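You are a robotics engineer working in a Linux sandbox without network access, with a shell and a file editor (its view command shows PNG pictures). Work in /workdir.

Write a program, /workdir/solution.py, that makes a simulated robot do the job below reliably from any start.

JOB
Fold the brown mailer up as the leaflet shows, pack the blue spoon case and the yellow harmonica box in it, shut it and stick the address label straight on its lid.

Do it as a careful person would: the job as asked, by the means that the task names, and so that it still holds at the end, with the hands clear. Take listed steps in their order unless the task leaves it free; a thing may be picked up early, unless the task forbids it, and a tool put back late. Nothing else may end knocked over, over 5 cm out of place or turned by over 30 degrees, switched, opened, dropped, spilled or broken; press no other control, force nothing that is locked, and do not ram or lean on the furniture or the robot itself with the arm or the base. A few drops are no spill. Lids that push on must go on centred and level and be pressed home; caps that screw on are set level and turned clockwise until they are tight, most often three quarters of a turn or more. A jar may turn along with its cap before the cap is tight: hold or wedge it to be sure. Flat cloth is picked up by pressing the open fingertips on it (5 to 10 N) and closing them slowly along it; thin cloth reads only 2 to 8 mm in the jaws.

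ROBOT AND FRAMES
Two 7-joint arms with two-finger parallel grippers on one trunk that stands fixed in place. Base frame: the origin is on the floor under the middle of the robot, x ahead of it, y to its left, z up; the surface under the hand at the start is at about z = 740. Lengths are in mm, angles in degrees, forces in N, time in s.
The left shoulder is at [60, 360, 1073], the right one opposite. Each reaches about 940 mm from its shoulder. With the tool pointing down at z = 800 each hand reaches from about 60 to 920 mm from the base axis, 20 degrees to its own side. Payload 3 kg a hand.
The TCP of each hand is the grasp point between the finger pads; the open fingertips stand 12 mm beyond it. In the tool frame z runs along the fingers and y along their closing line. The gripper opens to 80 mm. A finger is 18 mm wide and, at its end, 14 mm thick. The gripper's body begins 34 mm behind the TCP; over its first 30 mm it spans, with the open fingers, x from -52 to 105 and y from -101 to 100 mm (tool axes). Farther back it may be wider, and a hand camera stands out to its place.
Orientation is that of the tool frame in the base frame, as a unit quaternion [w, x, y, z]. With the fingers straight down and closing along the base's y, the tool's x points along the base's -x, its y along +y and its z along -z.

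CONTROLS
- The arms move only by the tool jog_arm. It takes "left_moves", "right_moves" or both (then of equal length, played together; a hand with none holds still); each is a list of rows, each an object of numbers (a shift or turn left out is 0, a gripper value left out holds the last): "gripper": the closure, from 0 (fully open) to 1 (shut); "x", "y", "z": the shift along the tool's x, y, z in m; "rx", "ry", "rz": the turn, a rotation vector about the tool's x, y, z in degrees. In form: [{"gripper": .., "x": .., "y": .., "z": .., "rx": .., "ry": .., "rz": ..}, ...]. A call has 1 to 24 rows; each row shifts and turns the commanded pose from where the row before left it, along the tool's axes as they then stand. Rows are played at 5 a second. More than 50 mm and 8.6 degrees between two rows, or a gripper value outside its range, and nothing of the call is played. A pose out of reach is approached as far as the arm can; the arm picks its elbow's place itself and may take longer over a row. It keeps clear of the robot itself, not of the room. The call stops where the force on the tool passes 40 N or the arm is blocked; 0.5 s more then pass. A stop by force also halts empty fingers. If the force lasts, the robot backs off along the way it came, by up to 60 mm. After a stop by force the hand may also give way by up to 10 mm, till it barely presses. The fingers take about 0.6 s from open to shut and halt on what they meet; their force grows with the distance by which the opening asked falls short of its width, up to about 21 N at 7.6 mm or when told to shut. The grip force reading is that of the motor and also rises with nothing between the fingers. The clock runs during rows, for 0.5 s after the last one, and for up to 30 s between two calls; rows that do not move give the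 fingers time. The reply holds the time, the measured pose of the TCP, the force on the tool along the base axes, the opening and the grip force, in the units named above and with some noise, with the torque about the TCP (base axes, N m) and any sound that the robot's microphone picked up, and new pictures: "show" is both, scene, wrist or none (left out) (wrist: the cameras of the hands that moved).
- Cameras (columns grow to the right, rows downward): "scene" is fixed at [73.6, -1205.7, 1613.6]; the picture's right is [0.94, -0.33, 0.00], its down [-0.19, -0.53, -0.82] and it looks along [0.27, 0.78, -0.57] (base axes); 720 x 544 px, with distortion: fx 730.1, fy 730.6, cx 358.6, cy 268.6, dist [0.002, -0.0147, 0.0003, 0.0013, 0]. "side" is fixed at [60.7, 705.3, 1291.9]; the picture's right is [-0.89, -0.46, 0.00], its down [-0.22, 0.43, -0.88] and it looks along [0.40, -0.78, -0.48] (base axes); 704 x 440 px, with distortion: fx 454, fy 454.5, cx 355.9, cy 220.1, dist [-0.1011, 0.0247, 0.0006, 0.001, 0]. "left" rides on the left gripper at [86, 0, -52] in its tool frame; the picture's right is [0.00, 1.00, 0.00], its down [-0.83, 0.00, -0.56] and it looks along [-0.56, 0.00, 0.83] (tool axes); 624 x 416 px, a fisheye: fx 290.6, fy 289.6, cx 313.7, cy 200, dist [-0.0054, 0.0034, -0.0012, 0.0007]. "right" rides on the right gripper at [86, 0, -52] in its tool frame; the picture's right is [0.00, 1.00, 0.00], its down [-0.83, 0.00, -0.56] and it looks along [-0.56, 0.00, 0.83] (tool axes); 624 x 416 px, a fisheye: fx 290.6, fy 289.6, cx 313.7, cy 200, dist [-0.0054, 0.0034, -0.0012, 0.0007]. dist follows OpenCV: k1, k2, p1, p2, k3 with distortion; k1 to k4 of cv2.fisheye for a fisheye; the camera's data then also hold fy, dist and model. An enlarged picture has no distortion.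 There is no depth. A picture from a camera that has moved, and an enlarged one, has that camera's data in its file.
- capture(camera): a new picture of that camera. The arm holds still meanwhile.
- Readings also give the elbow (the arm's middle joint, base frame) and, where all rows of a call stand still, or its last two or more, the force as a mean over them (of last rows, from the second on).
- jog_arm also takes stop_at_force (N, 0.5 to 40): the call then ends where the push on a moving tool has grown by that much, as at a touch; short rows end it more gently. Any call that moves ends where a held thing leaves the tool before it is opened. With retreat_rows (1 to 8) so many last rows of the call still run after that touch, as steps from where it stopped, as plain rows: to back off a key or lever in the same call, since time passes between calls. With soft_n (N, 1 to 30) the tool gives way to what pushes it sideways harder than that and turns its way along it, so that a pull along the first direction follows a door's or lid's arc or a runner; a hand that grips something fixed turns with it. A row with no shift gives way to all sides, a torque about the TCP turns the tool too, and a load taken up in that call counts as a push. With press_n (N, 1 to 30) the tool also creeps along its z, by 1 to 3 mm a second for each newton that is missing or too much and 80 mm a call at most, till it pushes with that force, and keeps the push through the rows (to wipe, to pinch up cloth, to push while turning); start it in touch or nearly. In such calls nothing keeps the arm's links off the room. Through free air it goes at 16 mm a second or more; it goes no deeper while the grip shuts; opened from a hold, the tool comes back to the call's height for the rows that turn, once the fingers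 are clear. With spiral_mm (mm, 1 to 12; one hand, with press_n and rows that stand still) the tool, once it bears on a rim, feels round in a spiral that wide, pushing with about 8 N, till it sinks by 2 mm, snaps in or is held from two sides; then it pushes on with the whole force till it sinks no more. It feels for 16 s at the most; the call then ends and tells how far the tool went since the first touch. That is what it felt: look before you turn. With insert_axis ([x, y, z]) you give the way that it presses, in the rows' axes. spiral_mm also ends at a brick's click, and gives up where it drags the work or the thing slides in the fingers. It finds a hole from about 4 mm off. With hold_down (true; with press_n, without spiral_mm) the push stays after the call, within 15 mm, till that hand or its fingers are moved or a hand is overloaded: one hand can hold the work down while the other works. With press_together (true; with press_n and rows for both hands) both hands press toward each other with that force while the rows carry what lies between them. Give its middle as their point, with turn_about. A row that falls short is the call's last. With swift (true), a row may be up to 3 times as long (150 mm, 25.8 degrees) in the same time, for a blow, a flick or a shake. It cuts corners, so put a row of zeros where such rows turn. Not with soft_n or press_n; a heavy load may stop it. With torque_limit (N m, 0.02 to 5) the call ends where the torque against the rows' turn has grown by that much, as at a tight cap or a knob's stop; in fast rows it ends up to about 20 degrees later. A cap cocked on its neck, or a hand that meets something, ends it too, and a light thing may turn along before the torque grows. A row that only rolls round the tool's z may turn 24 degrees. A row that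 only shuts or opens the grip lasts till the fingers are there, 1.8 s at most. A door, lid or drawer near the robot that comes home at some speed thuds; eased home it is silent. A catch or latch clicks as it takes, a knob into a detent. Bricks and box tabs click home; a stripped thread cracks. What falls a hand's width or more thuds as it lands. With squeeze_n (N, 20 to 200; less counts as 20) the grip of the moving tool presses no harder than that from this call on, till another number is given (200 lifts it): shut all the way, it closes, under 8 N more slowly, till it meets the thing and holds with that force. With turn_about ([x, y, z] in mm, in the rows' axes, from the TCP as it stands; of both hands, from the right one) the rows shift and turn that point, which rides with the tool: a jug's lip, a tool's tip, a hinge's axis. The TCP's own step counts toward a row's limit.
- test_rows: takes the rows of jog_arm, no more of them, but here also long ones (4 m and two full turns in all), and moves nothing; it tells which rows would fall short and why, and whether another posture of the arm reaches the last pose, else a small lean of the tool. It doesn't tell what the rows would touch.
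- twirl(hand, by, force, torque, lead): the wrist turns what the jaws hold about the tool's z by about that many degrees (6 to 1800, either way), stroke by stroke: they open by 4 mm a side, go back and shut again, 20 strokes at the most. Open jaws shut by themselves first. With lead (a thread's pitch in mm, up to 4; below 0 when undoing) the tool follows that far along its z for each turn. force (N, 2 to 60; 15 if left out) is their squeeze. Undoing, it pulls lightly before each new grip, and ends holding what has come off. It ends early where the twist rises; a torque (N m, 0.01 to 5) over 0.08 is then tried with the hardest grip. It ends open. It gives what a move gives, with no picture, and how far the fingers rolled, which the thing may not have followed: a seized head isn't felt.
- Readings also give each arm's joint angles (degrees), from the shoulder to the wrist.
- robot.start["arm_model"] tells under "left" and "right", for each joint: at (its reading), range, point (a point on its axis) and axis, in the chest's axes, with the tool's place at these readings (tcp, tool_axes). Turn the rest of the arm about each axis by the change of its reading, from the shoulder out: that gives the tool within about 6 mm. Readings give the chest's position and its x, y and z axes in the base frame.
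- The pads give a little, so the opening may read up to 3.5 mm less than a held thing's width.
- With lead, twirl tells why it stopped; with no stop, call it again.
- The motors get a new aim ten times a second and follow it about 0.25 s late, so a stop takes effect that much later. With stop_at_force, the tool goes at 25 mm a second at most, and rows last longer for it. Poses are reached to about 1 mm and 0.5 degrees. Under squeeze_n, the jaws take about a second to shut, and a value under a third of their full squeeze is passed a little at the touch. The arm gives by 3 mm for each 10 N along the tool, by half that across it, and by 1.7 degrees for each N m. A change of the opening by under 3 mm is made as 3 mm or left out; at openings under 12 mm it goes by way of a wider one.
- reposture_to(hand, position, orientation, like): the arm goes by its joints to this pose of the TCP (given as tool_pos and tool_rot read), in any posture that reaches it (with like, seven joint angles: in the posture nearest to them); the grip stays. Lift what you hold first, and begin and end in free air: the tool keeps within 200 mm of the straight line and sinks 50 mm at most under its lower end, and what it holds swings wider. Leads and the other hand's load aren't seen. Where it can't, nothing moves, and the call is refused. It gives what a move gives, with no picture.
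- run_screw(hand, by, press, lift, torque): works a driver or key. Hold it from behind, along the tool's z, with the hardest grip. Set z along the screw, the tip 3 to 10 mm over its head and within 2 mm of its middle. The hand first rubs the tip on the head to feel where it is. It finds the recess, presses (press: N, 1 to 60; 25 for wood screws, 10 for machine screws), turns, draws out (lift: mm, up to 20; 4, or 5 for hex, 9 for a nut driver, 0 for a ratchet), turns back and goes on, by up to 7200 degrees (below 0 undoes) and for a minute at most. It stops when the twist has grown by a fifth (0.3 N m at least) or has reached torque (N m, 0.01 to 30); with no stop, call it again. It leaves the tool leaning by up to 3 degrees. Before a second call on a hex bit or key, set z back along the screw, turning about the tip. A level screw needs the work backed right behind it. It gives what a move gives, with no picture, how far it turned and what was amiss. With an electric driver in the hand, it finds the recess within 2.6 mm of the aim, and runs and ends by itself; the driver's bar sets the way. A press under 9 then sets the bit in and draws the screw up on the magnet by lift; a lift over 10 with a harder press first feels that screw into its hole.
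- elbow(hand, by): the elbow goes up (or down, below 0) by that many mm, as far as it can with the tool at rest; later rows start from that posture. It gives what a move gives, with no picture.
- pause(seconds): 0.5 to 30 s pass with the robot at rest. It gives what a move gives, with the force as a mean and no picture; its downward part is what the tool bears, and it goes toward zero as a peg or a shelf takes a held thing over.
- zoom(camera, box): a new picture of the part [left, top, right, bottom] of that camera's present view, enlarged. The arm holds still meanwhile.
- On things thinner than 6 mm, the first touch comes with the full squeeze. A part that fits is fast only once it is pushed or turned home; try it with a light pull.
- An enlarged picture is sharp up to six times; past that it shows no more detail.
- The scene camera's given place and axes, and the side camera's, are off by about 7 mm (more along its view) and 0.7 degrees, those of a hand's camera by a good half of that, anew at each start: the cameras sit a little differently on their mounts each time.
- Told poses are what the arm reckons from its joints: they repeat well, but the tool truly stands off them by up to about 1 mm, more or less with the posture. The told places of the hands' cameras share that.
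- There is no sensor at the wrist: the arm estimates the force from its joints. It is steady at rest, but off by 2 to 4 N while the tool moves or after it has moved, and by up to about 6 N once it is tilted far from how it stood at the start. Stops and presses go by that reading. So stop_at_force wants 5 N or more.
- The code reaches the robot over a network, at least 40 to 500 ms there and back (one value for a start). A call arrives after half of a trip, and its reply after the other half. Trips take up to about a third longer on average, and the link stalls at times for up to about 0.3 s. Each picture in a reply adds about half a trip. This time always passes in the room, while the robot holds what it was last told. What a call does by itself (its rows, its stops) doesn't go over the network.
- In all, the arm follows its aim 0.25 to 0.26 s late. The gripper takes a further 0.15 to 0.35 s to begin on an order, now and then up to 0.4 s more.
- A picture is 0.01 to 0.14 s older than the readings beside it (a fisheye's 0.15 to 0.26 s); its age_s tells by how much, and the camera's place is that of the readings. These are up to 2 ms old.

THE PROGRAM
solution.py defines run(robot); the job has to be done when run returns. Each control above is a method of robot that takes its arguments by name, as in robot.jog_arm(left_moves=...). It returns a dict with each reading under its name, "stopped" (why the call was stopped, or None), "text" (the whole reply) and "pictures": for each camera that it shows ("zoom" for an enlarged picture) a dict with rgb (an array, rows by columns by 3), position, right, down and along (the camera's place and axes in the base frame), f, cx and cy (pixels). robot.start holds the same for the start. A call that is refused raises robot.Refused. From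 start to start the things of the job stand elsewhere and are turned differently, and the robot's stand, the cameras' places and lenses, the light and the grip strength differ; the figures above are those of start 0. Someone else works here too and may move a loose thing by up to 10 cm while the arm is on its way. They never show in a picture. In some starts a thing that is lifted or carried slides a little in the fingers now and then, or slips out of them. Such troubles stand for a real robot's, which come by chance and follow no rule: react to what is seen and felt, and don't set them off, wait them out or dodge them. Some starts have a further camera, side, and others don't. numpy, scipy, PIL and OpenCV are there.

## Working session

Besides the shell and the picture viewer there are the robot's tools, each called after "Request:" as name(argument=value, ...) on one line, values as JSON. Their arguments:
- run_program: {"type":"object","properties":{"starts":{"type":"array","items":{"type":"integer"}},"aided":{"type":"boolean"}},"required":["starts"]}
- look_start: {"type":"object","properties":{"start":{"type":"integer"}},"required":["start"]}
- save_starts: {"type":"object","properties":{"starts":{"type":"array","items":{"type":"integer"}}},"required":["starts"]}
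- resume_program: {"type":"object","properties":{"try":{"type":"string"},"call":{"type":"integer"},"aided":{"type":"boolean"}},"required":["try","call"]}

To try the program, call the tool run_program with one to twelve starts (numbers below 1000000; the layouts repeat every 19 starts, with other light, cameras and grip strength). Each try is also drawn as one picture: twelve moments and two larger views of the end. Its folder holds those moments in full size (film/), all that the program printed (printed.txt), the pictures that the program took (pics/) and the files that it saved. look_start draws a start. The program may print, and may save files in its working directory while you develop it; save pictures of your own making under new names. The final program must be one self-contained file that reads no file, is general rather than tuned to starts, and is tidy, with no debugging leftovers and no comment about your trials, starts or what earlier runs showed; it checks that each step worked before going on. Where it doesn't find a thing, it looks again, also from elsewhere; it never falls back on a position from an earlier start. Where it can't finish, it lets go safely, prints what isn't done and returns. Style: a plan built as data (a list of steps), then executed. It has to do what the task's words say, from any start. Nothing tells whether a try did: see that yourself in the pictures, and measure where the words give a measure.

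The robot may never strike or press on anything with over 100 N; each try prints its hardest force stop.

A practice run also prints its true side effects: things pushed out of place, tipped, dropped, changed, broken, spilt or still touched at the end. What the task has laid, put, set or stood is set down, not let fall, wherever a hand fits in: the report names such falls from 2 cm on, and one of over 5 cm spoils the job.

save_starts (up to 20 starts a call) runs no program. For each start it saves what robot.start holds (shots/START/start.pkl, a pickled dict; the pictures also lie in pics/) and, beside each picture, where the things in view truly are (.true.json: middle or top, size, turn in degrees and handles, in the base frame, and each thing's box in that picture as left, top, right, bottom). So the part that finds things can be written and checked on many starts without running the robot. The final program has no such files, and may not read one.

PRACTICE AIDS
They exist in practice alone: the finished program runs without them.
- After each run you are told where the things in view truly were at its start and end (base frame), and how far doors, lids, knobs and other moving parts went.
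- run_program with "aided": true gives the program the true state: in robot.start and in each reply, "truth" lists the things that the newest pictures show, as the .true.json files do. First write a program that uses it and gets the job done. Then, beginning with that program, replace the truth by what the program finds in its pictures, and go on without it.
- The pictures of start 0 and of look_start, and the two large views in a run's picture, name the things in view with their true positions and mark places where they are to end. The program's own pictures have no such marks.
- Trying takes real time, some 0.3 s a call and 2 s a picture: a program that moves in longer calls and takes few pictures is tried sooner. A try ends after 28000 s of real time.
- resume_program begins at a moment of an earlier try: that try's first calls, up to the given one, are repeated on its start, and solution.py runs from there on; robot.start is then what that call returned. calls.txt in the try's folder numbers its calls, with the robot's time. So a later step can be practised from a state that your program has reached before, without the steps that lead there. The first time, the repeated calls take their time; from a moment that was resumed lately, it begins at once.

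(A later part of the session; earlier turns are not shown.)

```bash
cd /workdir; cat v2/a_head.py v2/b_arms.py
```

```text
"""Fold the mailer, pack the spoon case and the harmonica box, shut it and label it.

Lengths are in mm, angles in degrees. Places on the mailer are given in its own frame: u along
its length (to the right as seen from its front), v toward its lid, z above the table. Moves are
written for the right side; `side` -1 mirrors them for the left hand.
"""
import copy
import itertools
import math
import re
from collections import namedtuple
from contextlib import suppress

import cv2
import numpy as np
from scipy.optimize import least_squares
from scipy.spatial.transform import Rotation

LEFT, RIGHT = -1, 1
NAME = {LEFT: "left", RIGHT: "right"}
UP = np.array([0.0, 0.0, 1.0])
TABLE = 740.0       # height of the table top
TIP = 12.0          # the fingertips stand this far beyond the TCP
TCP = (0, 0, 0)
BOARD = 2.8         # thickness of the card
HINGE = 60.4        # height of the lid's crease on the folded box
RIM = 61.8          # height of its walls
TRAY = 5.0          # height of the tray's floor
FEEDER = 75.0       # height of the label on its feeder
SQUARE = -90.0      # the turn at which the mailer's front faces the robot
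POSTURE = [-3, 0, 30, 138, 0, 46, -65]      # joint angles with the elbow swung a little outward

Pose = namedtuple("Pose", "p R width")


class Trouble(Exception):
    """A step did not do what it should."""


def require(condition, complaint):
    if not condition:
        raise Trouble(complaint)


# ---------------------------------------------------------------- geometry

def sin(deg):
    return np.sin(np.radians(deg))


def cos(deg):
    return np.cos(np.radians(deg))


def turn(x=0.0, y=0.0, z=0.0):
    """Rotation matrix of a rotation vector."""
    return cv2.Rodrigues(np.radians([x, y, z]))[0]


def turn_of(R):
    return Rotation.from_matrix(R).as_rotvec(degrees=True)


def wrap(deg, period=360.0):
    return (deg + period / 2) % period - period / 2


def span(first, last, step):
    return np.linspace(first, last, max(1, math.ceil(abs(last - first) / step - 1e-9)) + 1)


def arc(centre, radius, angle, sign=1):
    return centre[0] + sign * radius * cos(angle), centre[1] + radius * sin(angle)


def attitude(camera, lean=(0.0, 0.0)):
    """Fingers down, the hand's camera toward the azimuth `camera`, the wrist leant along `lean`."""
    return turn(-lean[1], lean[0]) @ turn(z=camera) @ np.diag([1.0, -1.0, -1.0])


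class Frame:
    """A place and a turn on the table."""

    def __init__(self, x, y, yaw, z=0.0):
        self.origin = np.array([x, y, TABLE + z])
        self.R = turn(z=yaw)

    @property
    def yaw(self):
        return math.degrees(math.atan2(self.R[1, 0], self.R[0, 0]))

    def world(self, point):
        return self.origin + np.asarray(point, float) @ self.R.T

    def local(self, point):
        return (point - self.origin) @ self.R

    def at(self, u, v, z=0.0, yaw=0.0):
        other = copy.copy(self)
        other.origin, other.R = self.world((u, v, z)), self.R @ turn(z=yaw)
        return other

    def toward(self, other, part):
        return self.at(*self.local(other.origin) * part, wrap(other.yaw - self.yaw) * part)

    def near(self, other, mm, deg):
        return np.linalg.norm(self.origin - other.origin) <= mm and abs(wrap(self.yaw - other.yaw)) <= deg

    def tipped(self, about, u=0.0, v=0.0):
        """This frame turned round its point `about` by so many degrees about u and v."""
        other = copy.copy(self)
        other.R = self.R @ turn(u, v)
        other.origin = self.world(about) - other.R @ np.asarray(about, float)
        return other

    def tool(self, side, point, camera, lean=(0, 0), width=None, contact=(0, 0, TIP)):
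        """The tool pose that puts the tool's point `contact` at `point`."""
        R = attitude(camera, lean)
        p = np.asarray(point, float) - R @ contact
        if side == LEFT:
            p, R = p * [-1, 1, 1], np.diag([-1, 1, 1]) @ R @ np.diag([1, -1, 1])
        return Pose(self.world(p), self.R @ R, width)

    def carry(self, pose, other):
        """Where a pose goes when this frame goes to the other."""
        return Pose(other.world(self.local(pose.p)), other.R @ self.R.T @ pose.R, pose.width)


# ---------------------------------------------------------------- arms

class Arms:
    """Turns lists of tool poses into jog rows, and keeps where each hand aims and what it holds."""

    def __init__(self, robot):
        self.robot = robot
        self.state = robot.start
        self.aim = {side: self.pose(side) for side in NAME}
        self.holds = dict.fromkeys(NAME)
        self.clicks = 0         # heard since the last side was locked

    def pose(self, side):
        w, x, y, z = self.state[NAME[side] + "_tool_rot"]
        return Pose(np.array(self.state[NAME[side] + "_tool_pos"], float),
                    Rotation.from_quat([x, y, z, w]).as_matrix(), self.state[NAME[side] + "_width"])

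    def force(self, side):
        return np.array(self.state[NAME[side] + "_contact_force"], float)

    def call(self, control, **arguments):
        try:
            reply = getattr(self.robot, control)(**arguments)
        except self.robot.Refused as refusal:
            raise Trouble(f"{control} was refused: {refusal}") from refusal
        if "left_tool_pos" in reply:
            self.state = reply
        self.clicks += len(re.findall(r"\bclick", "".join(re.findall(r"heard:.*", reply["text"]))))
        return reply

    def wait(self, seconds):
        self.call("pause", seconds=seconds)

    def joints(self, side):
        return np.array(self.state[NAME[side] + "_joint angles"], float)

    def raise_elbow(self, side):
        """The elbow wanders as the hand turns; this brings it back over the arm."""
        if not 0 < self.joints(side)[2] < 50:
            self.call("elbow", hand=NAME[side], by=200)

    def untwist(self, side, goal):
        """At a pose high in free air, take the posture that keeps the forearm clear of the other one."""
        x, y, z, w = Rotation.from_matrix(goal.R).as_quat()
        for _ in range(3 if np.any(np.abs(self.joints(side) - POSTURE)[[2, 4]] > (8, 60)) else 0):
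            with suppress(Trouble):     # the arm does not always find a way at once
                self.call("reposture_to", hand=NAME[side], position=goal.p.tolist(), orientation=[w, x, y, z],
                          like=POSTURE)
                self.settle([side])
                return

    def settle(self, sides):
        """After a stop the hands aim where they stand."""
        self.aim.update({side: self.pose(side)._replace(width=None) for side in sides})

    def go(self, side, *poses, **options):
        self.move({side: poses}, **options)

    def grip(self, side, width):
        self.go(side, self.aim[side]._replace(width=width))

    def shifted(self, side, shift, width=None):
        return Pose(self.aim[side].p + shift, self.aim[side].R, width)

    def move(self, paths, step=45.0):
        """Play the paths ({side: [Pose]}) together, at most `step` mm a row."""
        stops, halts = self.stops(paths, step), 0
        while count := max(map(len, stops.values())):
            size = math.ceil(count / math.ceil(count / 24))
            reply = self.call("jog_arm", **{NAME[side] + "_moves": [self.row(side, stop) for stop in way[:size]]
                                            for side, way in stops.items()})
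            why = reply["stopped"]
            miss = max(np.linalg.norm(self.pose(side).p - self.aim[side].p) for side in paths)
            if why or miss > 20 or "out of reach" in reply["text"]:
                self.settle(paths)
                halts += 1
                slip = re.search(r"in row (\d+) \((\w+) hand\): the held thing left", reply["text"])
                if slip and halts < 5 and not self.holds[LEFT if slip.group(2) == "left" else RIGHT]:
                    stops = self.stops({side: way[min(int(slip.group(1)), size) - 1:] for side, way in stops.items()}, step)
                    continue        # card slid off a pad that only pushed it
                require(not why and miss <= 20, why or "an arm fell short of its pose")
            stops = {side: way[size:] for side, way in stops.items()}

    def stops(self, paths, step):
        stops, last = {side: [] for side in paths}, dict(self.aim)
        for i in range(max(map(len, paths.values()))):
            goals = {side: path[min(i, len(path) - 1)] for side, path in paths.items()}
            turns = {side: turn_of(last[side].R.T @ goal.R) for side, goal in goals.items()}
            rows = max(max(np.linalg.norm(goal.p - last[side].p) / step, np.linalg.norm(turns[side]) / 8.0)
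                       for side, goal in goals.items())
            rows = max(1, math.ceil(rows - 1e-6))
            for side, goal in goals.items():
                p, R, _ = last[side]
                stops[side] += [Pose(p + (goal.p - p) * k / rows, R @ turn(*turns[side] * k / rows), goal.width)
                                for k in range(1, rows + 1)]
            last.update(goals)
        return stops

    def row(self, side, goal):
        at = self.aim[side]
        numbers = np.r_[at.R.T @ (goal.p - at.p) / 1000, turn_of(at.R.T @ goal.R)]
        row = dict(zip(("x", "y", "z", "rx", "ry", "rz"), map(float, numbers)))
        if goal.width is not None:
            row["gripper"] = float(np.clip(1 - goal.width / 80, 0, 1))
        self.aim[side] = goal
        return row

    @staticmethod
    def swing(side, start, goal):
        """A straight path on which the wrist rolls the way that its last joint allows."""
        def split(R):
            axis = np.cross(-UP, R[:, 2])
            size = np.linalg.norm(axis)
            tilt = axis / (size + 1e-12) * math.degrees(math.atan2(size, -R[2, 2]))
            x = turn(*-tilt) @ R[:, 0]
            roll = side * math.degrees(math.atan2(-x[1], -x[0]))
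            return np.r_[tilt, 180 + side * (wrap(roll - 80) + 80)]

        a, b = split(start.R), split(goal.R)
        return [Pose(start.p + (goal.p - start.p) * part, turn(*mix[:3]) @ attitude(mix[3]), goal.width)
                for part in span(0, 1, 1 / 6)[1:] for mix in [a + (b - a) * part]]

    def travel(self, goals, height, **options):
        """Up to the height over the table, across, and down to the goals ({side: Pose})."""
        def aloft(pose):
            return pose._replace(p=np.r_[pose.p[:2], max(pose.p[2], TABLE + height)])

        tops = {side: aloft(self.shifted(side, 0)) for side in goals}
        self.move({side: [tops[side], *self.swing(side, tops[side], aloft(goal)), goal]
                   for side, goal in goals.items()}, **options)
        for side in goals:
            self.raise_elbow(side)

    def rise(self, goals):
        """Go up to poses high in free air ({side: Pose}), and end there in a good posture."""
        try:
            self.travel(goals, 150)
        except Trouble:
            require(all(self.pose(side).p[2] > TABLE + 130 for side in goals), "a hand cannot rise")
        for side, goal in goals.items():
            self.untwist(side, goal)
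        if any(abs(self.pose(side).width - goal.width) > 5 for side, goal in goals.items()):
            self.move({side: [goal] for side, goal in goals.items()})

    def press(self, poses, newtons):
        """Bring the tools down on what lies at the poses ({side: Pose}) till each bears so many newtons."""
        def sunk(depths):
            return {side: [pose._replace(p=pose.p - UP * depths[side])] for side, pose in poses.items()}

        self.move(sunk(dict.fromkeys(poses, -4)), step=8)
        idle = {side: self.force(side)[2] for side in poses}
        depths = dict.fromkeys(poses, 1.0)
        for _ in range(3):
            self.move(sunk(depths), step=1)
            lack = {side: newtons - self.force(side)[2] + idle[side] for side in poses}
            if max(map(abs, lack.values())) < 1.5:
                break
            depths = {side: depths[side] + lack[side] / 3.3 for side in poses}
```

```bash
cd /workdir; tail -45 runs/106_start102/calls.txt | cut -c1-200; ls runs/106_start102/pics | tail -20; ls runs/106_start102/film
```

```text
263 464.7 s jog_arm
264 465.9 s jog_arm
265 469.1 s jog_arm
266 472.5 s jog_arm
267 473.4 s elbow
268 475.0 s reposture_to
269 477.0 s reposture_to
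270 478.1 s pause
271 478.1 s capture
272 478.3 s capture
273 485.3 s jog_arm
274 486.1 s elbow
275 487.1 s jog_arm
276 487.9 s jog_arm
277 489.1 s jog_arm
278 492.2 s jog_arm
279 494.4 s jog_arm
280 495.3 s elbow
281 496.1 s reposture_to
282 497.7 s reposture_to
283 498.8 s pause
284 498.9 s capture
285 499.0 s capture
286 505.9 s jog_arm
287 506.8 s reposture_to
288 507.6 s reposture_to
289 508.7 s pause
290 508.8 s capture
291 508.9 s capture
292 514.7 s jog_arm
293 515.5 s jog_arm
294 517.8 s jog_arm
295 518.6 s reposture_to
296 519.4 s reposture_to
297 520.5 s pause
298 520.6 s capture
299 520.7 s capture
300 527.6 s jog_arm
301 528.4 s reposture_to
302 529.2 s reposture_to
303 530.3 s pause
304 530.4 s capture
305 530.5 s capture
306 536.2 s jog_arm
307 537.0 s jog_arm
313_left.json
313_left.png
314_right.json
314_right.png
327_left.json
327_left.png
328_right.json
328_right.png
333_left.json
333_left.png
334_right.json
334_right.png
342_left.json
342_left.png
343_right.json
343_right.png
348_left.json
348_left.png
349_right.json
349_right.png
00_0s.png
01_25s.png
02_50s.png
03_79s.png
04_100s.png
05_133s.png
06_177s.png
07_228s.png
08_286s.png
09_355s.png
10_444s.png
11_537s.png
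```

```bash
cd /workdir; cat v2/d_job.py v2/h_plan.py v2/z_dev.py; cat mk.py
```

```text
# ---------------------------------------------------------------- what the robot knows

def watching(frame, side, height=230):
    """From here the hand's camera overlooks the frame."""
    x, y, _ = frame.world((0, 20, 0))
    return Frame(max(x, 440), y, SQUARE).tool(side, (140, 0, height), 0, width=80)


class Job(Arms):
    """The arms, with what has been seen."""

    def __init__(self, robot):
        super().__init__(robot)
        self.trims = {side: np.zeros(6) for side in NAME}
        self.box = None         # the mailer's frame
        self.bends = {}         # its creases
        self.locked = set()     # the sides whose tabs have clicked home
        self.clear = None       # bare table, over GRID
        self.seen = {}          # where the other things were last seen
        self.face = None        # the label's print
        self.views = []

    def photograph(self, *sides):
        self.wait(0.5)
        self.views = [View(self.call("capture", camera=NAME[side])["pictures"][NAME[side]], side, self.trims)
                      for side in sides]
        return self.views

    def look(self, *sides, loose=None):
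        """Find the mailer anew with these hands, and measure the bends named in `loose`: each is given
        with its spread, or with several angles at which it may stand."""
        sides = sides or [side for side in NAME if not self.holds[side]]
        loose = loose or {}
        spreads = {key: 8 if np.ndim(value) else value for key, value in loose.items()}
        doubts = {key: value for key, value in loose.items() if np.ndim(value)}
        guesses = [{**self.bends, **dict(zip(doubts, angles))} for angles in zip(*doubts.values())]
        for height in (230, 330):
            self.rise({side: watching(self.box, side, height) for side in sides})
            views = self.photograph(*sides)
            fits = [fit(views, MAILER, self.box, bends, spreads) for bends in guesses or [self.bends]]
            if max(map(self.merit, fits)) < 0.45:
                start = nearby(views[0], MAILER, self.box, max(fits, key=self.merit).bends)
                fits += [fit(views, MAILER, start, bends, spreads) for bends in guesses or [self.bends]]
            found = max(fits, key=lambda one: self.merit(one, fits))
            #@ self.fitted(found)
            if self.merit(found) > 0.22:
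                self.box, self.bends = found.frame, found.bends
                return
        raise Trouble("the mailer is not to be seen as it should lie")

    def merit(self, found, rivals=()):
        """How much of a fit's silhouette lies on edges, less a toll for bare table seen inside it
        and for card seen where only its rivals reach."""
        toll = area = 0
        for view in self.views:
            covers = [view.cover(MAILER.loops(one.frame, one.bends, view.eye)) for one in (found, *rivals)]
            own, union = covers[0], np.max(covers, 0)
            seen = view.surfaces(union)
            toll += 3 * own[seen < 0].sum() + 2 * (union - own)[seen > 0].sum()
            area += own.sum()
        return found.support["all"] - toll / (area + 1)

    def outline(self, view, bends=()):
        return view.cover(MAILER.loops(self.box, {**self.bends, **dict(bends)}, view.eye))

    def shows(self, bends, instead):
        """Whether the last pictures show the mailer with these bends rather than with the others."""
        votes = area = 0
        for view in self.views:
            a, b = self.outline(view, bends), self.outline(view, instead)
            votes += ((a - b) * view.surfaces(np.maximum(a, b))).sum()
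            area += np.abs(a - b).sum()
        #@ print(f'      shows {list(bends)[0]} {votes / (area + 1):.2f} of {area:.0f}')
        return votes > -0.1 * area

    def site(self, patches, x, y):
        """The square place nearest to x, y where the patches (u0, u1, v0, v1) fall on bare table."""
        kernel = stencil([np.array(oblong(*patch)) @ turn(z=SQUARE)[:2, :2].T for patch in patches], 400)
        blocked = cv2.filter2D(np.float32(~self.clear), -1, np.float32(kernel))
        stretch = np.maximum(np.linalg.norm(GRID - (60, 360), axis=-1) - 650, 0)       # of the left arm
        cost = 4 * blocked + np.linalg.norm((GRID - (x, y)) * (2.5, 1), axis=-1) + 3 * stretch
        cost[GRID[..., 0] > 560] = np.inf
        #@ print('      site', GRID.reshape(-1, 2)[cost.argmin()], 'blocked', round(blocked.flat[cost.argmin()]))
        return Frame(*GRID.reshape(-1, 2)[cost.argmin()], SQUARE)

    def route(self, goal):
        """Frames on a way to the goal along which the mailer sweeps as little as may be but bare table."""
        points = self.box.local(np.concatenate(MAILER.loops(self.box, self.bends, 2000 * UP)))
        low = points[points[:, 2] < 40]
        blocked = cv2.dilate(np.uint8(~self.clear), np.ones((7, 7), np.uint8))

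        def way(via):
            return [a.toward(b, part) for a, b in ((self.box, via), (via, goal)) for part in span(0, 1, 0.2)[1:]]

        def cost(via):
            cells = (np.concatenate([frame.world(low) for frame in way(via)])[:, :2] - GRID[0, 0]) / CELL
            swept = np.ravel_multi_index(np.round(cells).astype(int).T[::-1], blocked.shape, mode="clip")
            legs = np.linalg.norm([via.origin - self.box.origin, via.origin - goal.origin], axis=1)
            return blocked.flat[np.unique(swept)].sum() + 0.25 * np.hypot(legs, 10).sum()

        shifts = span(-75, 75, 25)
        via = min((self.box.toward(goal, part).at(u, v) for part in (0.5, 0.2, 0.8) for u in shifts for v in shifts),
                  key=cost)
        #@ print('      via', self.box.origin[:2], round(self.box.yaw), via.origin[:2], goal.origin[:2], 'cost %.0f instead of %.0f' % (cost(via), cost(self.box.toward(goal, .5))))
        return way(via)


def detect(views, shape, z, period, allowed=True):
    """The frame of a thing that lies flat on the plane z, or None."""
    fits = [fit([view], shape, start, reaches=(8, 5, 3, 3))
            for start, view in candidates(views, shape, z, period, allowed)[:4]]
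    found = max(fits, key=lambda f: f.support["all"])
    #@ print(f'      {shape.name} at', found.frame.origin, 'supports', *['%.2f' % f.support['all'] for f in fits])
    return found.frame if found.support["all"] > 0.5 else None


def find(job, shape, side, z, above):
    """Look at a thing from the pose `above` it till it is seen twice in the same place.
    Where it is missing, look over the table from high up."""
    lookouts = [Frame(x, -side * y, SQUARE).tool(side, (0, 0, 340), camera, width=80)
                for x, y, camera in ((480, 330, -90), (520, 120, -90), (520, 200, 180), (480, 480, -90), (500, -60, 0))]
    for _ in range(10):
        place, job.seen[shape.name] = job.seen[shape.name], None
        require(place or lookouts, f"{shape.name} was not found")
        job.travel({side: above(place) if place else lookouts.pop(0)}, z + 130)
        found = job.seen[shape.name] = detect(job.photograph(side), shape, z, 180, REACH[side])
        #@ job.spotted(shape, found)
        if found and place and np.linalg.norm(found.origin - place.origin) < 25:
            return found
    raise Trouble(f"{shape.name} does not lie still")


def upright(label):
    """The label lies on its feeder with its top away from the robot."""
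    return label.at(0, 0, 0, wrap(label.yaw - SQUARE, 180) + SQUARE - label.yaw)


def survey(job):
    """Find the blank, trim the hand cameras on it, and map the bare table and the other things."""
    views = []
    for x, y in ((480, -40), (420, -140), (560, 40)):
        over = Frame(x, y, SQUARE)
        job.travel({side: over.tool(side, (200, 0, 370), -90, (0, 15), 80) for side in NAME}, 250)
        views += job.photograph(*NAME)
        job.box = detect(job.views, MAILER, 0, 360)
        if job.box:
            break
    require(job.box, "the flat mailer was not found")
    x, y, _ = job.box.world((0, 40, 0))
    over = Frame(np.clip(x, 440, 560), np.clip(y, -140, 40), SQUARE)
    for camera, height in ((65, 250), (0, 290)):
        job.travel({side: over.tool(side, (170, 0, height), camera, width=80) for side in NAME}, 250)
        views += job.photograph(*NAME)
    found = fit(views, MAILER, job.box, trim=True)
    #@ job.fitted(found); print('      trims', job.trims[LEFT], job.trims[RIGHT])
    require(found.support["all"] > 0.5, "the views of the blank disagree")
    job.box, job.bends = found.frame, found.bends

    bare = sum(np.float32(plan_view(view, view.surfaces(job.outline(view)), 0) < -0.5) for view in views) > 0
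    blank = footprint(MAILER.loops(job.box, {}, UP * 2000))
    clear = cv2.morphologyEx(np.uint8(blank | bare), cv2.MORPH_CLOSE, np.ones((5, 5), np.uint8))
    job.clear = cv2.morphologyEx(clear, cv2.MORPH_OPEN, np.ones((7, 7), np.uint8)) > 0
    for shape, z, side in ((SPOON_CASE, TRAY, LEFT), (HARMONICA_BOX, TRAY, LEFT), (LABEL, FEEDER, RIGHT)):
        job.seen[shape.name] = detect(views, shape, z, 180, ~job.clear & REACH[side])
        #@ job.spotted(shape, job.seen[shape.name])
    if job.seen[LABEL.name]:        # its dark feeder is easily taken for table
        job.clear &= ~footprint([upright(job.seen[LABEL.name]).world([(u, v, 0) for u, v in oblong(-62, 62, -26, 97)])])
    #@ job.save_map()


# ---------------------------------------------------------------- the plan

# A step that fails is tried again, after a fresh look at the mailer and at the creases named in `loose`.
Step = namedtuple("Step", "name action arguments loose tries", defaults=((), None, 4))

PLAN = [
    Step("survey the table", survey),
    Step("lay the blank square", lay_square, tries=5),
    Step("raise the front wall", raise_front, (), {"front": (0, 16, 50, 88)}),
    Step("crease the back wall", crease_back, (), SEESAW),
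    Step("raise the back wall", raise_back, (), SEESAW),
    Step("turn in the right ears", fold_ears, (RIGHT,), HANGING_LID),
    Step("turn in the left ears", fold_ears, (LEFT,), HANGING_LID),
    Step("fold the right side", fold_first_side, (), {**any_side(RIGHT), "back": (50, 50, 52, 55, 85)}),
    Step("fold the left side", fold_second_side, (), any_side(LEFT)),
    Step("lay the lid back", lay_lid_back, (), ANY_OPEN_LID),
    Step("fold the right wing", fold_wing, (RIGHT,), ANY_OPEN_LID),
    Step("fold the left wing", fold_wing, (LEFT,), ANY_OPEN_LID),
    Step("pack the spoon case", pack, (SPOON_CASE, 9), OPEN_LID),
    Step("push it to the back", push_back, (SPOON_CASE, 41), OPEN_LID),
    Step("pack the harmonica box", pack, (HARMONICA_BOX, -17), OPEN_LID),
    Step("crease the tuck flap", crease_tuck, (), ANY_LID),
    Step("shut the lid", shut, (), ANY_LID),
    Step("lay the label on the lid", lay_label),
    Step("press it on", press_label, tries=2),
]


def let_go(job, keep=()):
    """Open what is shut on anything not named in `keep`, and draw both hands back, or else straight up."""
    job.settle(NAME)
    for side in NAME:
        for way in (-job.aim[side].R[:, 2], UP):
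            try:
                if job.holds[side] not in keep:
                    if job.holds[side] != "rim":
                        job.grip(side, min(job.pose(side).width + 20, 80))
                    job.holds[side] = None
                if job.pose(side).p[2] < TABLE + 220:
                    job.go(side, job.shifted(side, 70 * way), job.shifted(side, 70 * way + (0, -50 * side, 30)), step=10)
                break
            except Trouble as trouble:
                print(f"the {NAME[side]} hand could not draw back: {trouble}")
                job.settle([side])
    job.settle(NAME)


def run(robot):
    job = Job(robot)
    for number, step in enumerate(PLAN):
        #@ if job.begin(number, step): continue
        for attempt in range(step.tries):
            try:
                if attempt and job.box:
                    job.look(loose=step.loose)
                step.action(job, *step.arguments)
                break
            except (Trouble, ValueError, cv2.error) as trouble:
                print(f"{step.name}: {trouble}")
                #@ job.failed()
                let_go(job, keep=["label"] if attempt + 1 < step.tries else [])
        else:
            print("Not done:", "; ".join(rest.name for rest in PLAN[number:]))
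            return
    #@ job.begin(len(PLAN), None)
    print("The mailer is folded, packed, shut and labelled.")


import json, pickle, base64, traceback
from PIL import Image
np.set_printoptions(precision=1, suppress=True, linewidth=170)
import builtins
def print(*a):
    with open('log.txt', 'a') as f: builtins.print(*a, file=f)
    t = str(a[0])
    if not t.startswith(('[', '==', '  ')): builtins.print(t[:110])
TRUE = {'the spoon case': 'blue spoon case', 'the harmonica box': 'yellow harmonica box', 'the label': 'address label'}
def ab(k):
    k = k.replace('brown mailer ', '').replace('outer wall', 'wall').replace('wall top', 'top').replace('inner wall', 'inner').replace('lid wing', 'wing').replace('tuck flap', 'tuck').replace('front wall', 'front').replace('back wall', 'back').split()
    return ''.join(w[0] for w in k[:-1]) + k[-1][:4]
class Job(Job):
    KEEP = 'aim trims holds locked box bends clear seen face truth prev n'.split()
    def __init__(s, robot):
        super().__init__(robot); s.truth = {}; s.prev = {}; s.n = 0; s.first = 0; s.note(robot.start); s.k = 0; s.faults = set(FAULTS.get(round(float(robot.start['pictures']['left']['position'][0])), ())) if not RESUME else set(FAULTS.get(0, ()))
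        if RESUME:
            st = pickle.loads(base64.b64decode(RESUME)); s.first = st.pop('step')
            def frame(a):
                if a is None: return None
                f = Frame(0, 0, 0); f.origin, f.R = a; return f
            st['aim'] = {k: Pose(*a) for k, a in st['aim'].items()}; st['box'] = frame(st['box']); st['seen'] = {k: frame(a) for k, a in st['seen'].items()}
            st['clear'] = np.unpackbits(st['clear'])[:GRID[..., 0].size].reshape(GRID.shape[:2]) > 0
            s.__dict__.update(st)
    def begin(s, number, step):
        if number < s.first or number > LAST + 1: return True
        s.k = number
        if number > 0:
            st = {k: getattr(s, k) for k in s.KEEP}; raw = lambda f: f and (f.origin, f.R)
            st.update(step=number, aim={k: tuple(a) for k, a in s.aim.items()}, box=raw(s.box), seen={k: raw(f) for k, f in s.seen.items()}, clear=np.packbits(s.clear))
            pickle.dump(st, open(f'state{number}.pkl', 'wb'))
        if number > LAST or not step: return True
        print(f'== {number} {step.name} (call {s.n}, {s.state["time"]:.0f} s)', s.shoved())
    def shoved(s):
        o = ''
        for k, t in s.truth.items():
            if any(w in k for w in ('tray', 'feeder', 'leaflet')):
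                now = np.r_[t['centre'][:2], t['yaw']]; d = now - s.prev.setdefault('at ' + k, now)
                if np.abs(d).max() > 3: o += f' SHOVED {k} {d}'; s.prev['at ' + k] = now
        return o
    def note(s, r):
        t = r.get('truth')
        if t:
            if isinstance(t, dict): t = t.get('things', t)
            for x in t: s.truth[x['name']] = dict(x, n=s.n)
    def call(s, control, **a):
        r = super().call(control, **a); s.n += 1; s.note(r)
        extra = [l for l in r['text'].split('\n') if l.strip() and not l.startswith(('truth', 'time:', 'left_', 'right_', 'chest ', 'left joints', 'right joints', 'stops so far'))]
        if extra and control not in ('capture', 'zoom', 'elbow'): print(f'  TEXT[{s.n}]', ' | '.join(extra)[:160])
        with open('trace.jsonl', 'a') as f:
            f.write(json.dumps([s.n, control, [t.name + ':' + str(t.lineno) for t in traceback.extract_stack()[-5:-1]]] + [[s.state.get(h + k) for k in ('_tool_pos', '_tool_rot', '_contact_force', '_width', '_joint angles')] for h in NAME.values()], default=lambda x: x.tolist()) + '\n')
        return r
    def changes(s):
        now = {ab(k): v['now'] for k, v in s.truth.items() if 'now' in v}
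        d = {k: v for k, v in now.items() if abs(v - s.prev.get(k, 0)) > (0.9 if k[1:] in ('top', 'inne') else 2.5)}; s.prev.update(d)
        o = ' '.join(f'{k}={v:.0f}' for k, v in d.items()); m = s.truth.get('brown mailer')
        if m and s.box and m['n'] > s.n - 3: o = 'box(%.0f %.0f %.0f|%.0f|%s) ' % (*s.box.local(np.array(m['centre'], float)), wrap(m['yaw'] - s.box.yaw), m.get('tilt')) + o
        return o
    def log(s, tag, pic=1):
        if pic and LOGS:
            for c in ('scene', 'side')[:LOGS]:
                try: s.robot.start['pictures'][c] if not RESUME else 0; s.call('capture', camera=c)
                except (Trouble, KeyError): pass
        F = s.box
        print(f'[{s.n}] {tag:7s}', *[NAME[h][0].upper() + '(%.0f %.0f %.0f)F(%.0f %.0f %.0f)w%.0f q%.0f,%.0f,%.0f' % (*F.local(s.pose(h).p), *F.R.T @ s.force(h), s.pose(h).width, *s.joints(h)[[2, 4, 5]]) for h in NAME], s.changes())
        if f'{s.k}:{tag}' in s.faults: s.faults.remove(f'{s.k}:{tag}'); raise Trouble('INJECTED ' + tag)
    def fitted(s, r):
        keep, s.box = s.box, r.frame
        print(f'[{s.n}] look    sup {r.support["all"]:.2f}/{s.merit(r):.2f} moved(%.0f %.0f|%.1f)' % (*keep.local(r.frame.origin)[:2], wrap(r.frame.yaw - keep.yaw)), *[f'{ab(k)}~{v:.0f}' for k, v in r.bends.items() if abs(v - s.bends.get(k, 0)) > .5], '|', s.changes()); s.box = keep
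        s.overlay(MAILER, r)
    def overlay(s, shape, r):
        for view in s.views:
            im = np.ascontiguousarray(view.lens['rgb']).copy()
            for l in shape.loops(r.frame, r.bends, view.eye): cv2.polylines(im, [np.round(view.pixels(l) * 8).astype(np.int32)], True, (255, 0, 255), 1, cv2.LINE_AA, 3)
            Image.fromarray(im).save(f'fit{s.n:03d}{NAME[view.side][0]}.jpg', quality=88)
        pickle.dump(dict(views=[(v.lens, v.side) for v in s.views], trims=s.trims, frame=(r.frame.origin, r.frame.R), bends=r.bends, truth=s.truth, shape=shape.name), open(f'fit{s.n:03d}.pkl', 'wb'))
    def spotted(s, shape, F):
        t = s.truth.get(TRUE[shape.name])
        print(f'[{s.n}] {shape.name}', 'NOT FOUND' if not F else t and 'off (%.1f %.1f %.1f|%.1f) tilt %s' % (*F.local(np.array(t['centre'], float)), wrap(t['yaw'] - F.yaw, 180), t.get('tilt')) or F.origin)
        if F: s.overlay(shape, Fit(F, {}, {}))
    def save_map(s): Image.fromarray(np.uint8(s.clear.T[::-1, ::-1]) * 255).save('map.png')
    def failed(s):
        print('   at', [t.name + ':' + str(t.lineno) for t in traceback.extract_tb(__import__('sys').exc_info()[2])][1:4])
        if s.box: s.log('FAILED')
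#!/usr/bin/env python3
"""mk.py [final] [-l LAST] [-g LOGS] [-r RUNDIR STEP]"""
import json,sys,glob,re,pickle,base64
a=sys.argv[1:]; opt=lambda k,d,n=1:(a[a.index(k)+n] if k in a else d)
src=''.join(open(f).read() for f in sorted(glob.glob('/workdir/v2/[a-y]_*.py')))
if 'final' in a: src=re.sub(r'(?m)^ *#@ .*\n','',src)
else:
    R=None
    if '-r' in a:
        d=glob.glob('/workdir/runs/'+opt('-r',0))[0]; b=open(f'{d}/state{opt("-r",0,2)}.pkl','rb').read(); R=base64.b64encode(b); print('resume',d.split('/')[-1],pickle.loads(b)['n'])
    FA={}
    for e in opt('-f','').split():
        k,v=e.split('='); FA[round(json.load(open(sorted(glob.glob(f'/workdir/runs/*_start{k}/pics/000_left.json'))[-1]))['position'][0]) if k!='r' else 0]=v.split(',')
    if FA: print(FA)
    src=src.replace('#@ ','')+f'\n\nFAULTS={FA!r}'+f'\n\nLAST={opt("-l",99)}; LOGS={opt("-g",1)}; RESUME={R!r}\n'+open('/workdir/v2/z_dev.py').read()
compile(src,'s','exec'); open('/workdir/solution.py','w').write(src)
```

```bash
cd /workdir; sed -n '195,265p' runs/106_start102/calls.txt | tr '\n' ';' | sed 's/ jog_arm//g'; cat dev/exp.py; cat dev/x.sh; cat dev/tr.py
```

```text
195 340.6 s capture;196 344.2 s;197 346.6 s;198 347.8 s;199 351.0 s;200 352.2 s;201 353.1 s;202 354.9 s;203 357.1 s;204 358.1 s reposture_to;205 359.1 s pause;206 359.2 s capture;207 360.8 s;208 361.9 s pause;209 361.9 s capture;210 365.2 s;211 366.2 s;212 368.4 s;213 372.2 s;214 377.6 s;215 380.1 s;216 382.3 s;217 383.9 s;218 385.1 s;219 386.8 s;220 388.2 s;221 390.7 s pause;222 393.7 s;223 397.3 s pause;224 398.8 s;225 400.8 s;226 401.6 s;227 403.2 s;228 405.2 s;229 406.6 s;230 408.0 s;231 409.0 s;232 410.2 s;233 412.2 s;234 413.5 s;235 414.5 s;236 418.1 s;237 418.9 s elbow;238 421.1 s reposture_to;239 422.2 s pause;240 422.3 s capture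;241 424.8 s;242 425.6 s elbow;243 426.8 s;244 428.0 s;245 429.1 s pause;246 430.5 s;247 431.2 s;248 434.2 s;249 436.4 s;250 437.5 s pause;251 437.6 s capture;252 439.2 s;253 440.2 s pause;254 440.3 s capture;255 443.2 s;256 444.2 s;257 446.4 s;258 450.1 s;259 455.5 s;260 458.1 s;261 460.6 s;262 461.6 s;263 464.7 s;264 465.9 s;265 469.1 s;"""exp.py RUN STEP CALL FIT codefile: solution.py that restores a state and runs the code"""
import sys,os,pickle,glob,textwrap
run,step,call,fitn,code=sys.argv[1:6]
os.system(f'cd /workdir; ./mk.py -g 1 -r {run} {step}')
d=pickle.load(open(glob.glob(f'/workdir/runs/{run}/fit{int(fitn):03d}.pkl')[0],'rb'))
o,R=d['frame']
open('/workdir/solution.py','a').write(f'''

def run(robot):
    job = Job(robot); job.n = {call}; job.k = {step}
    job.box.origin, job.box.R = np.array({o.tolist()}), np.array({R.tolist()}); job.bends = { {k:float(v) for k,v in d['bends'].items()} }
    job.settle(NAME); box = job.box
    def fine(tag, *keys):
        job.log(tag); print('          ', *[f"{{ab(k)}}={{v['now']}}" for k, v in job.truth.items() if 'now' in v and ab(k) in keys and v['n'] > job.n - 2])
'''+textwrap.indent(open(code).read(),'    '))
compile(open('/workdir/solution.py').read(),'s','exec')
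cd /workdir/runs; d=$(ls -d 1*_start* | tail -1); echo $d; sed 's/ q[-0-9,]*//g; s/L([^)]*)F([^)]*)w[0-9]* //' $d/log.txt | awk '/^     /{printf " |%s", $0; next}{printf "\n%s", $0}' | sed 's/| */| /' | cut -c1-190; date
import sys,json,glob,numpy as np
np.set_printoptions(precision=0,suppress=True,linewidth=200)
d=glob.glob('/workdir/runs/'+sys.argv[1])[0]; a,b=int(sys.argv[2]),int(sys.argv[3]); H=sys.argv[4] if len(sys.argv)>4 else 'LR'
for l in open(d+'/trace.jsonl'):
    n,c,w,L,R=json.loads(l)
    if a<=n<=b and c not in('capture',):
        print(n,c[:3],[x for x in w if x.split(':')[0] not in('move','go','call','run','<module>')][-1],*[f'{k}{np.array(X[0]).round().astype(int)} F{np.array(X[2]).round().astype(int)} w{X[3]:.0f} q{np.array(X[4]).round().astype(int)}'.replace('  ',' ').replace('  ',' ').replace('[ ','[') for k,X in (('L',L),('R',R)) if k in H])
```

```bash
cd /workdir; ls runs/106_start102/pics/*.png | xargs -n1 basename | tr '\n' ' '; cat dev/mont.py
```

```text
000_left.png 000_right.png 000_scene.png 000_side.png 003_left.png 004_right.png 011_left.png 012_right.png 017_left.png 018_right.png 024_left.png 025_right.png 040_left.png 041_right.png 047_left.png 048_right.png 064_left.png 065_right.png 103_left.png 104_right.png 114_right.png 131_right.png 155_left.png 156_right.png 166_right.png 182_right.png 193_left.png 204_left.png 205_right.png 213_left.png 228_left.png 231_left.png 243_right.png 246_right.png 280_right.png 291_left.png 294_left.png 313_left.png 314_right.png 327_left.png 328_right.png 333_left.png 334_right.png 342_left.png 343_right.png 348_left.png 349_right.png import os; os.path.exists("/tmp/v.png") and os.remove("/tmp/v.png")
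import sys,cv2,numpy as np
def mont(files,out,cols=2,w=700,label=True):
    ims=[]
    for f in files:
        im=cv2.imread(f)
        if im is None: continue
        h=int(im.shape[0]*w/im.shape[1]); im=cv2.resize(im,(w,h),interpolation=cv2.INTER_AREA if w<im.shape[1] else cv2.INTER_CUBIC)
        if label:
            t=f.split('/')[-1][:-4]; cv2.putText(im,t,(4,16),0,.55,(0,0,0),3); cv2.putText(im,t,(4,16),0,.55,(0,255,255),1)
        ims.append(im)
    rows=[]
    for i in range(0,len(ims),cols):
        r=ims[i:i+cols]; H=max(x.shape[0] for x in r); row=np.zeros((H,w*cols,3),np.uint8)
        for j,x in enumerate(r): row[:x.shape[0],j*w:(j+1)*w]=x
        rows.append(row)
    cv2.imwrite(out,np.vstack(rows))
if __name__=='__main__':
    mont(sys.argv[3:],'/tmp/v.png',int(sys.argv[1]),int(sys.argv[2]))
```

```bash
cd /workdir; P=runs/106_start102/pics; python3 dev/mont.py 3 480 $P/246_right.png $P/280_right.png $P/291_left.png $P/294_left.png $P/313_left.png $P/314_right.png; ./mk.py -g 0 -l 8
```

```text
(no output)
```

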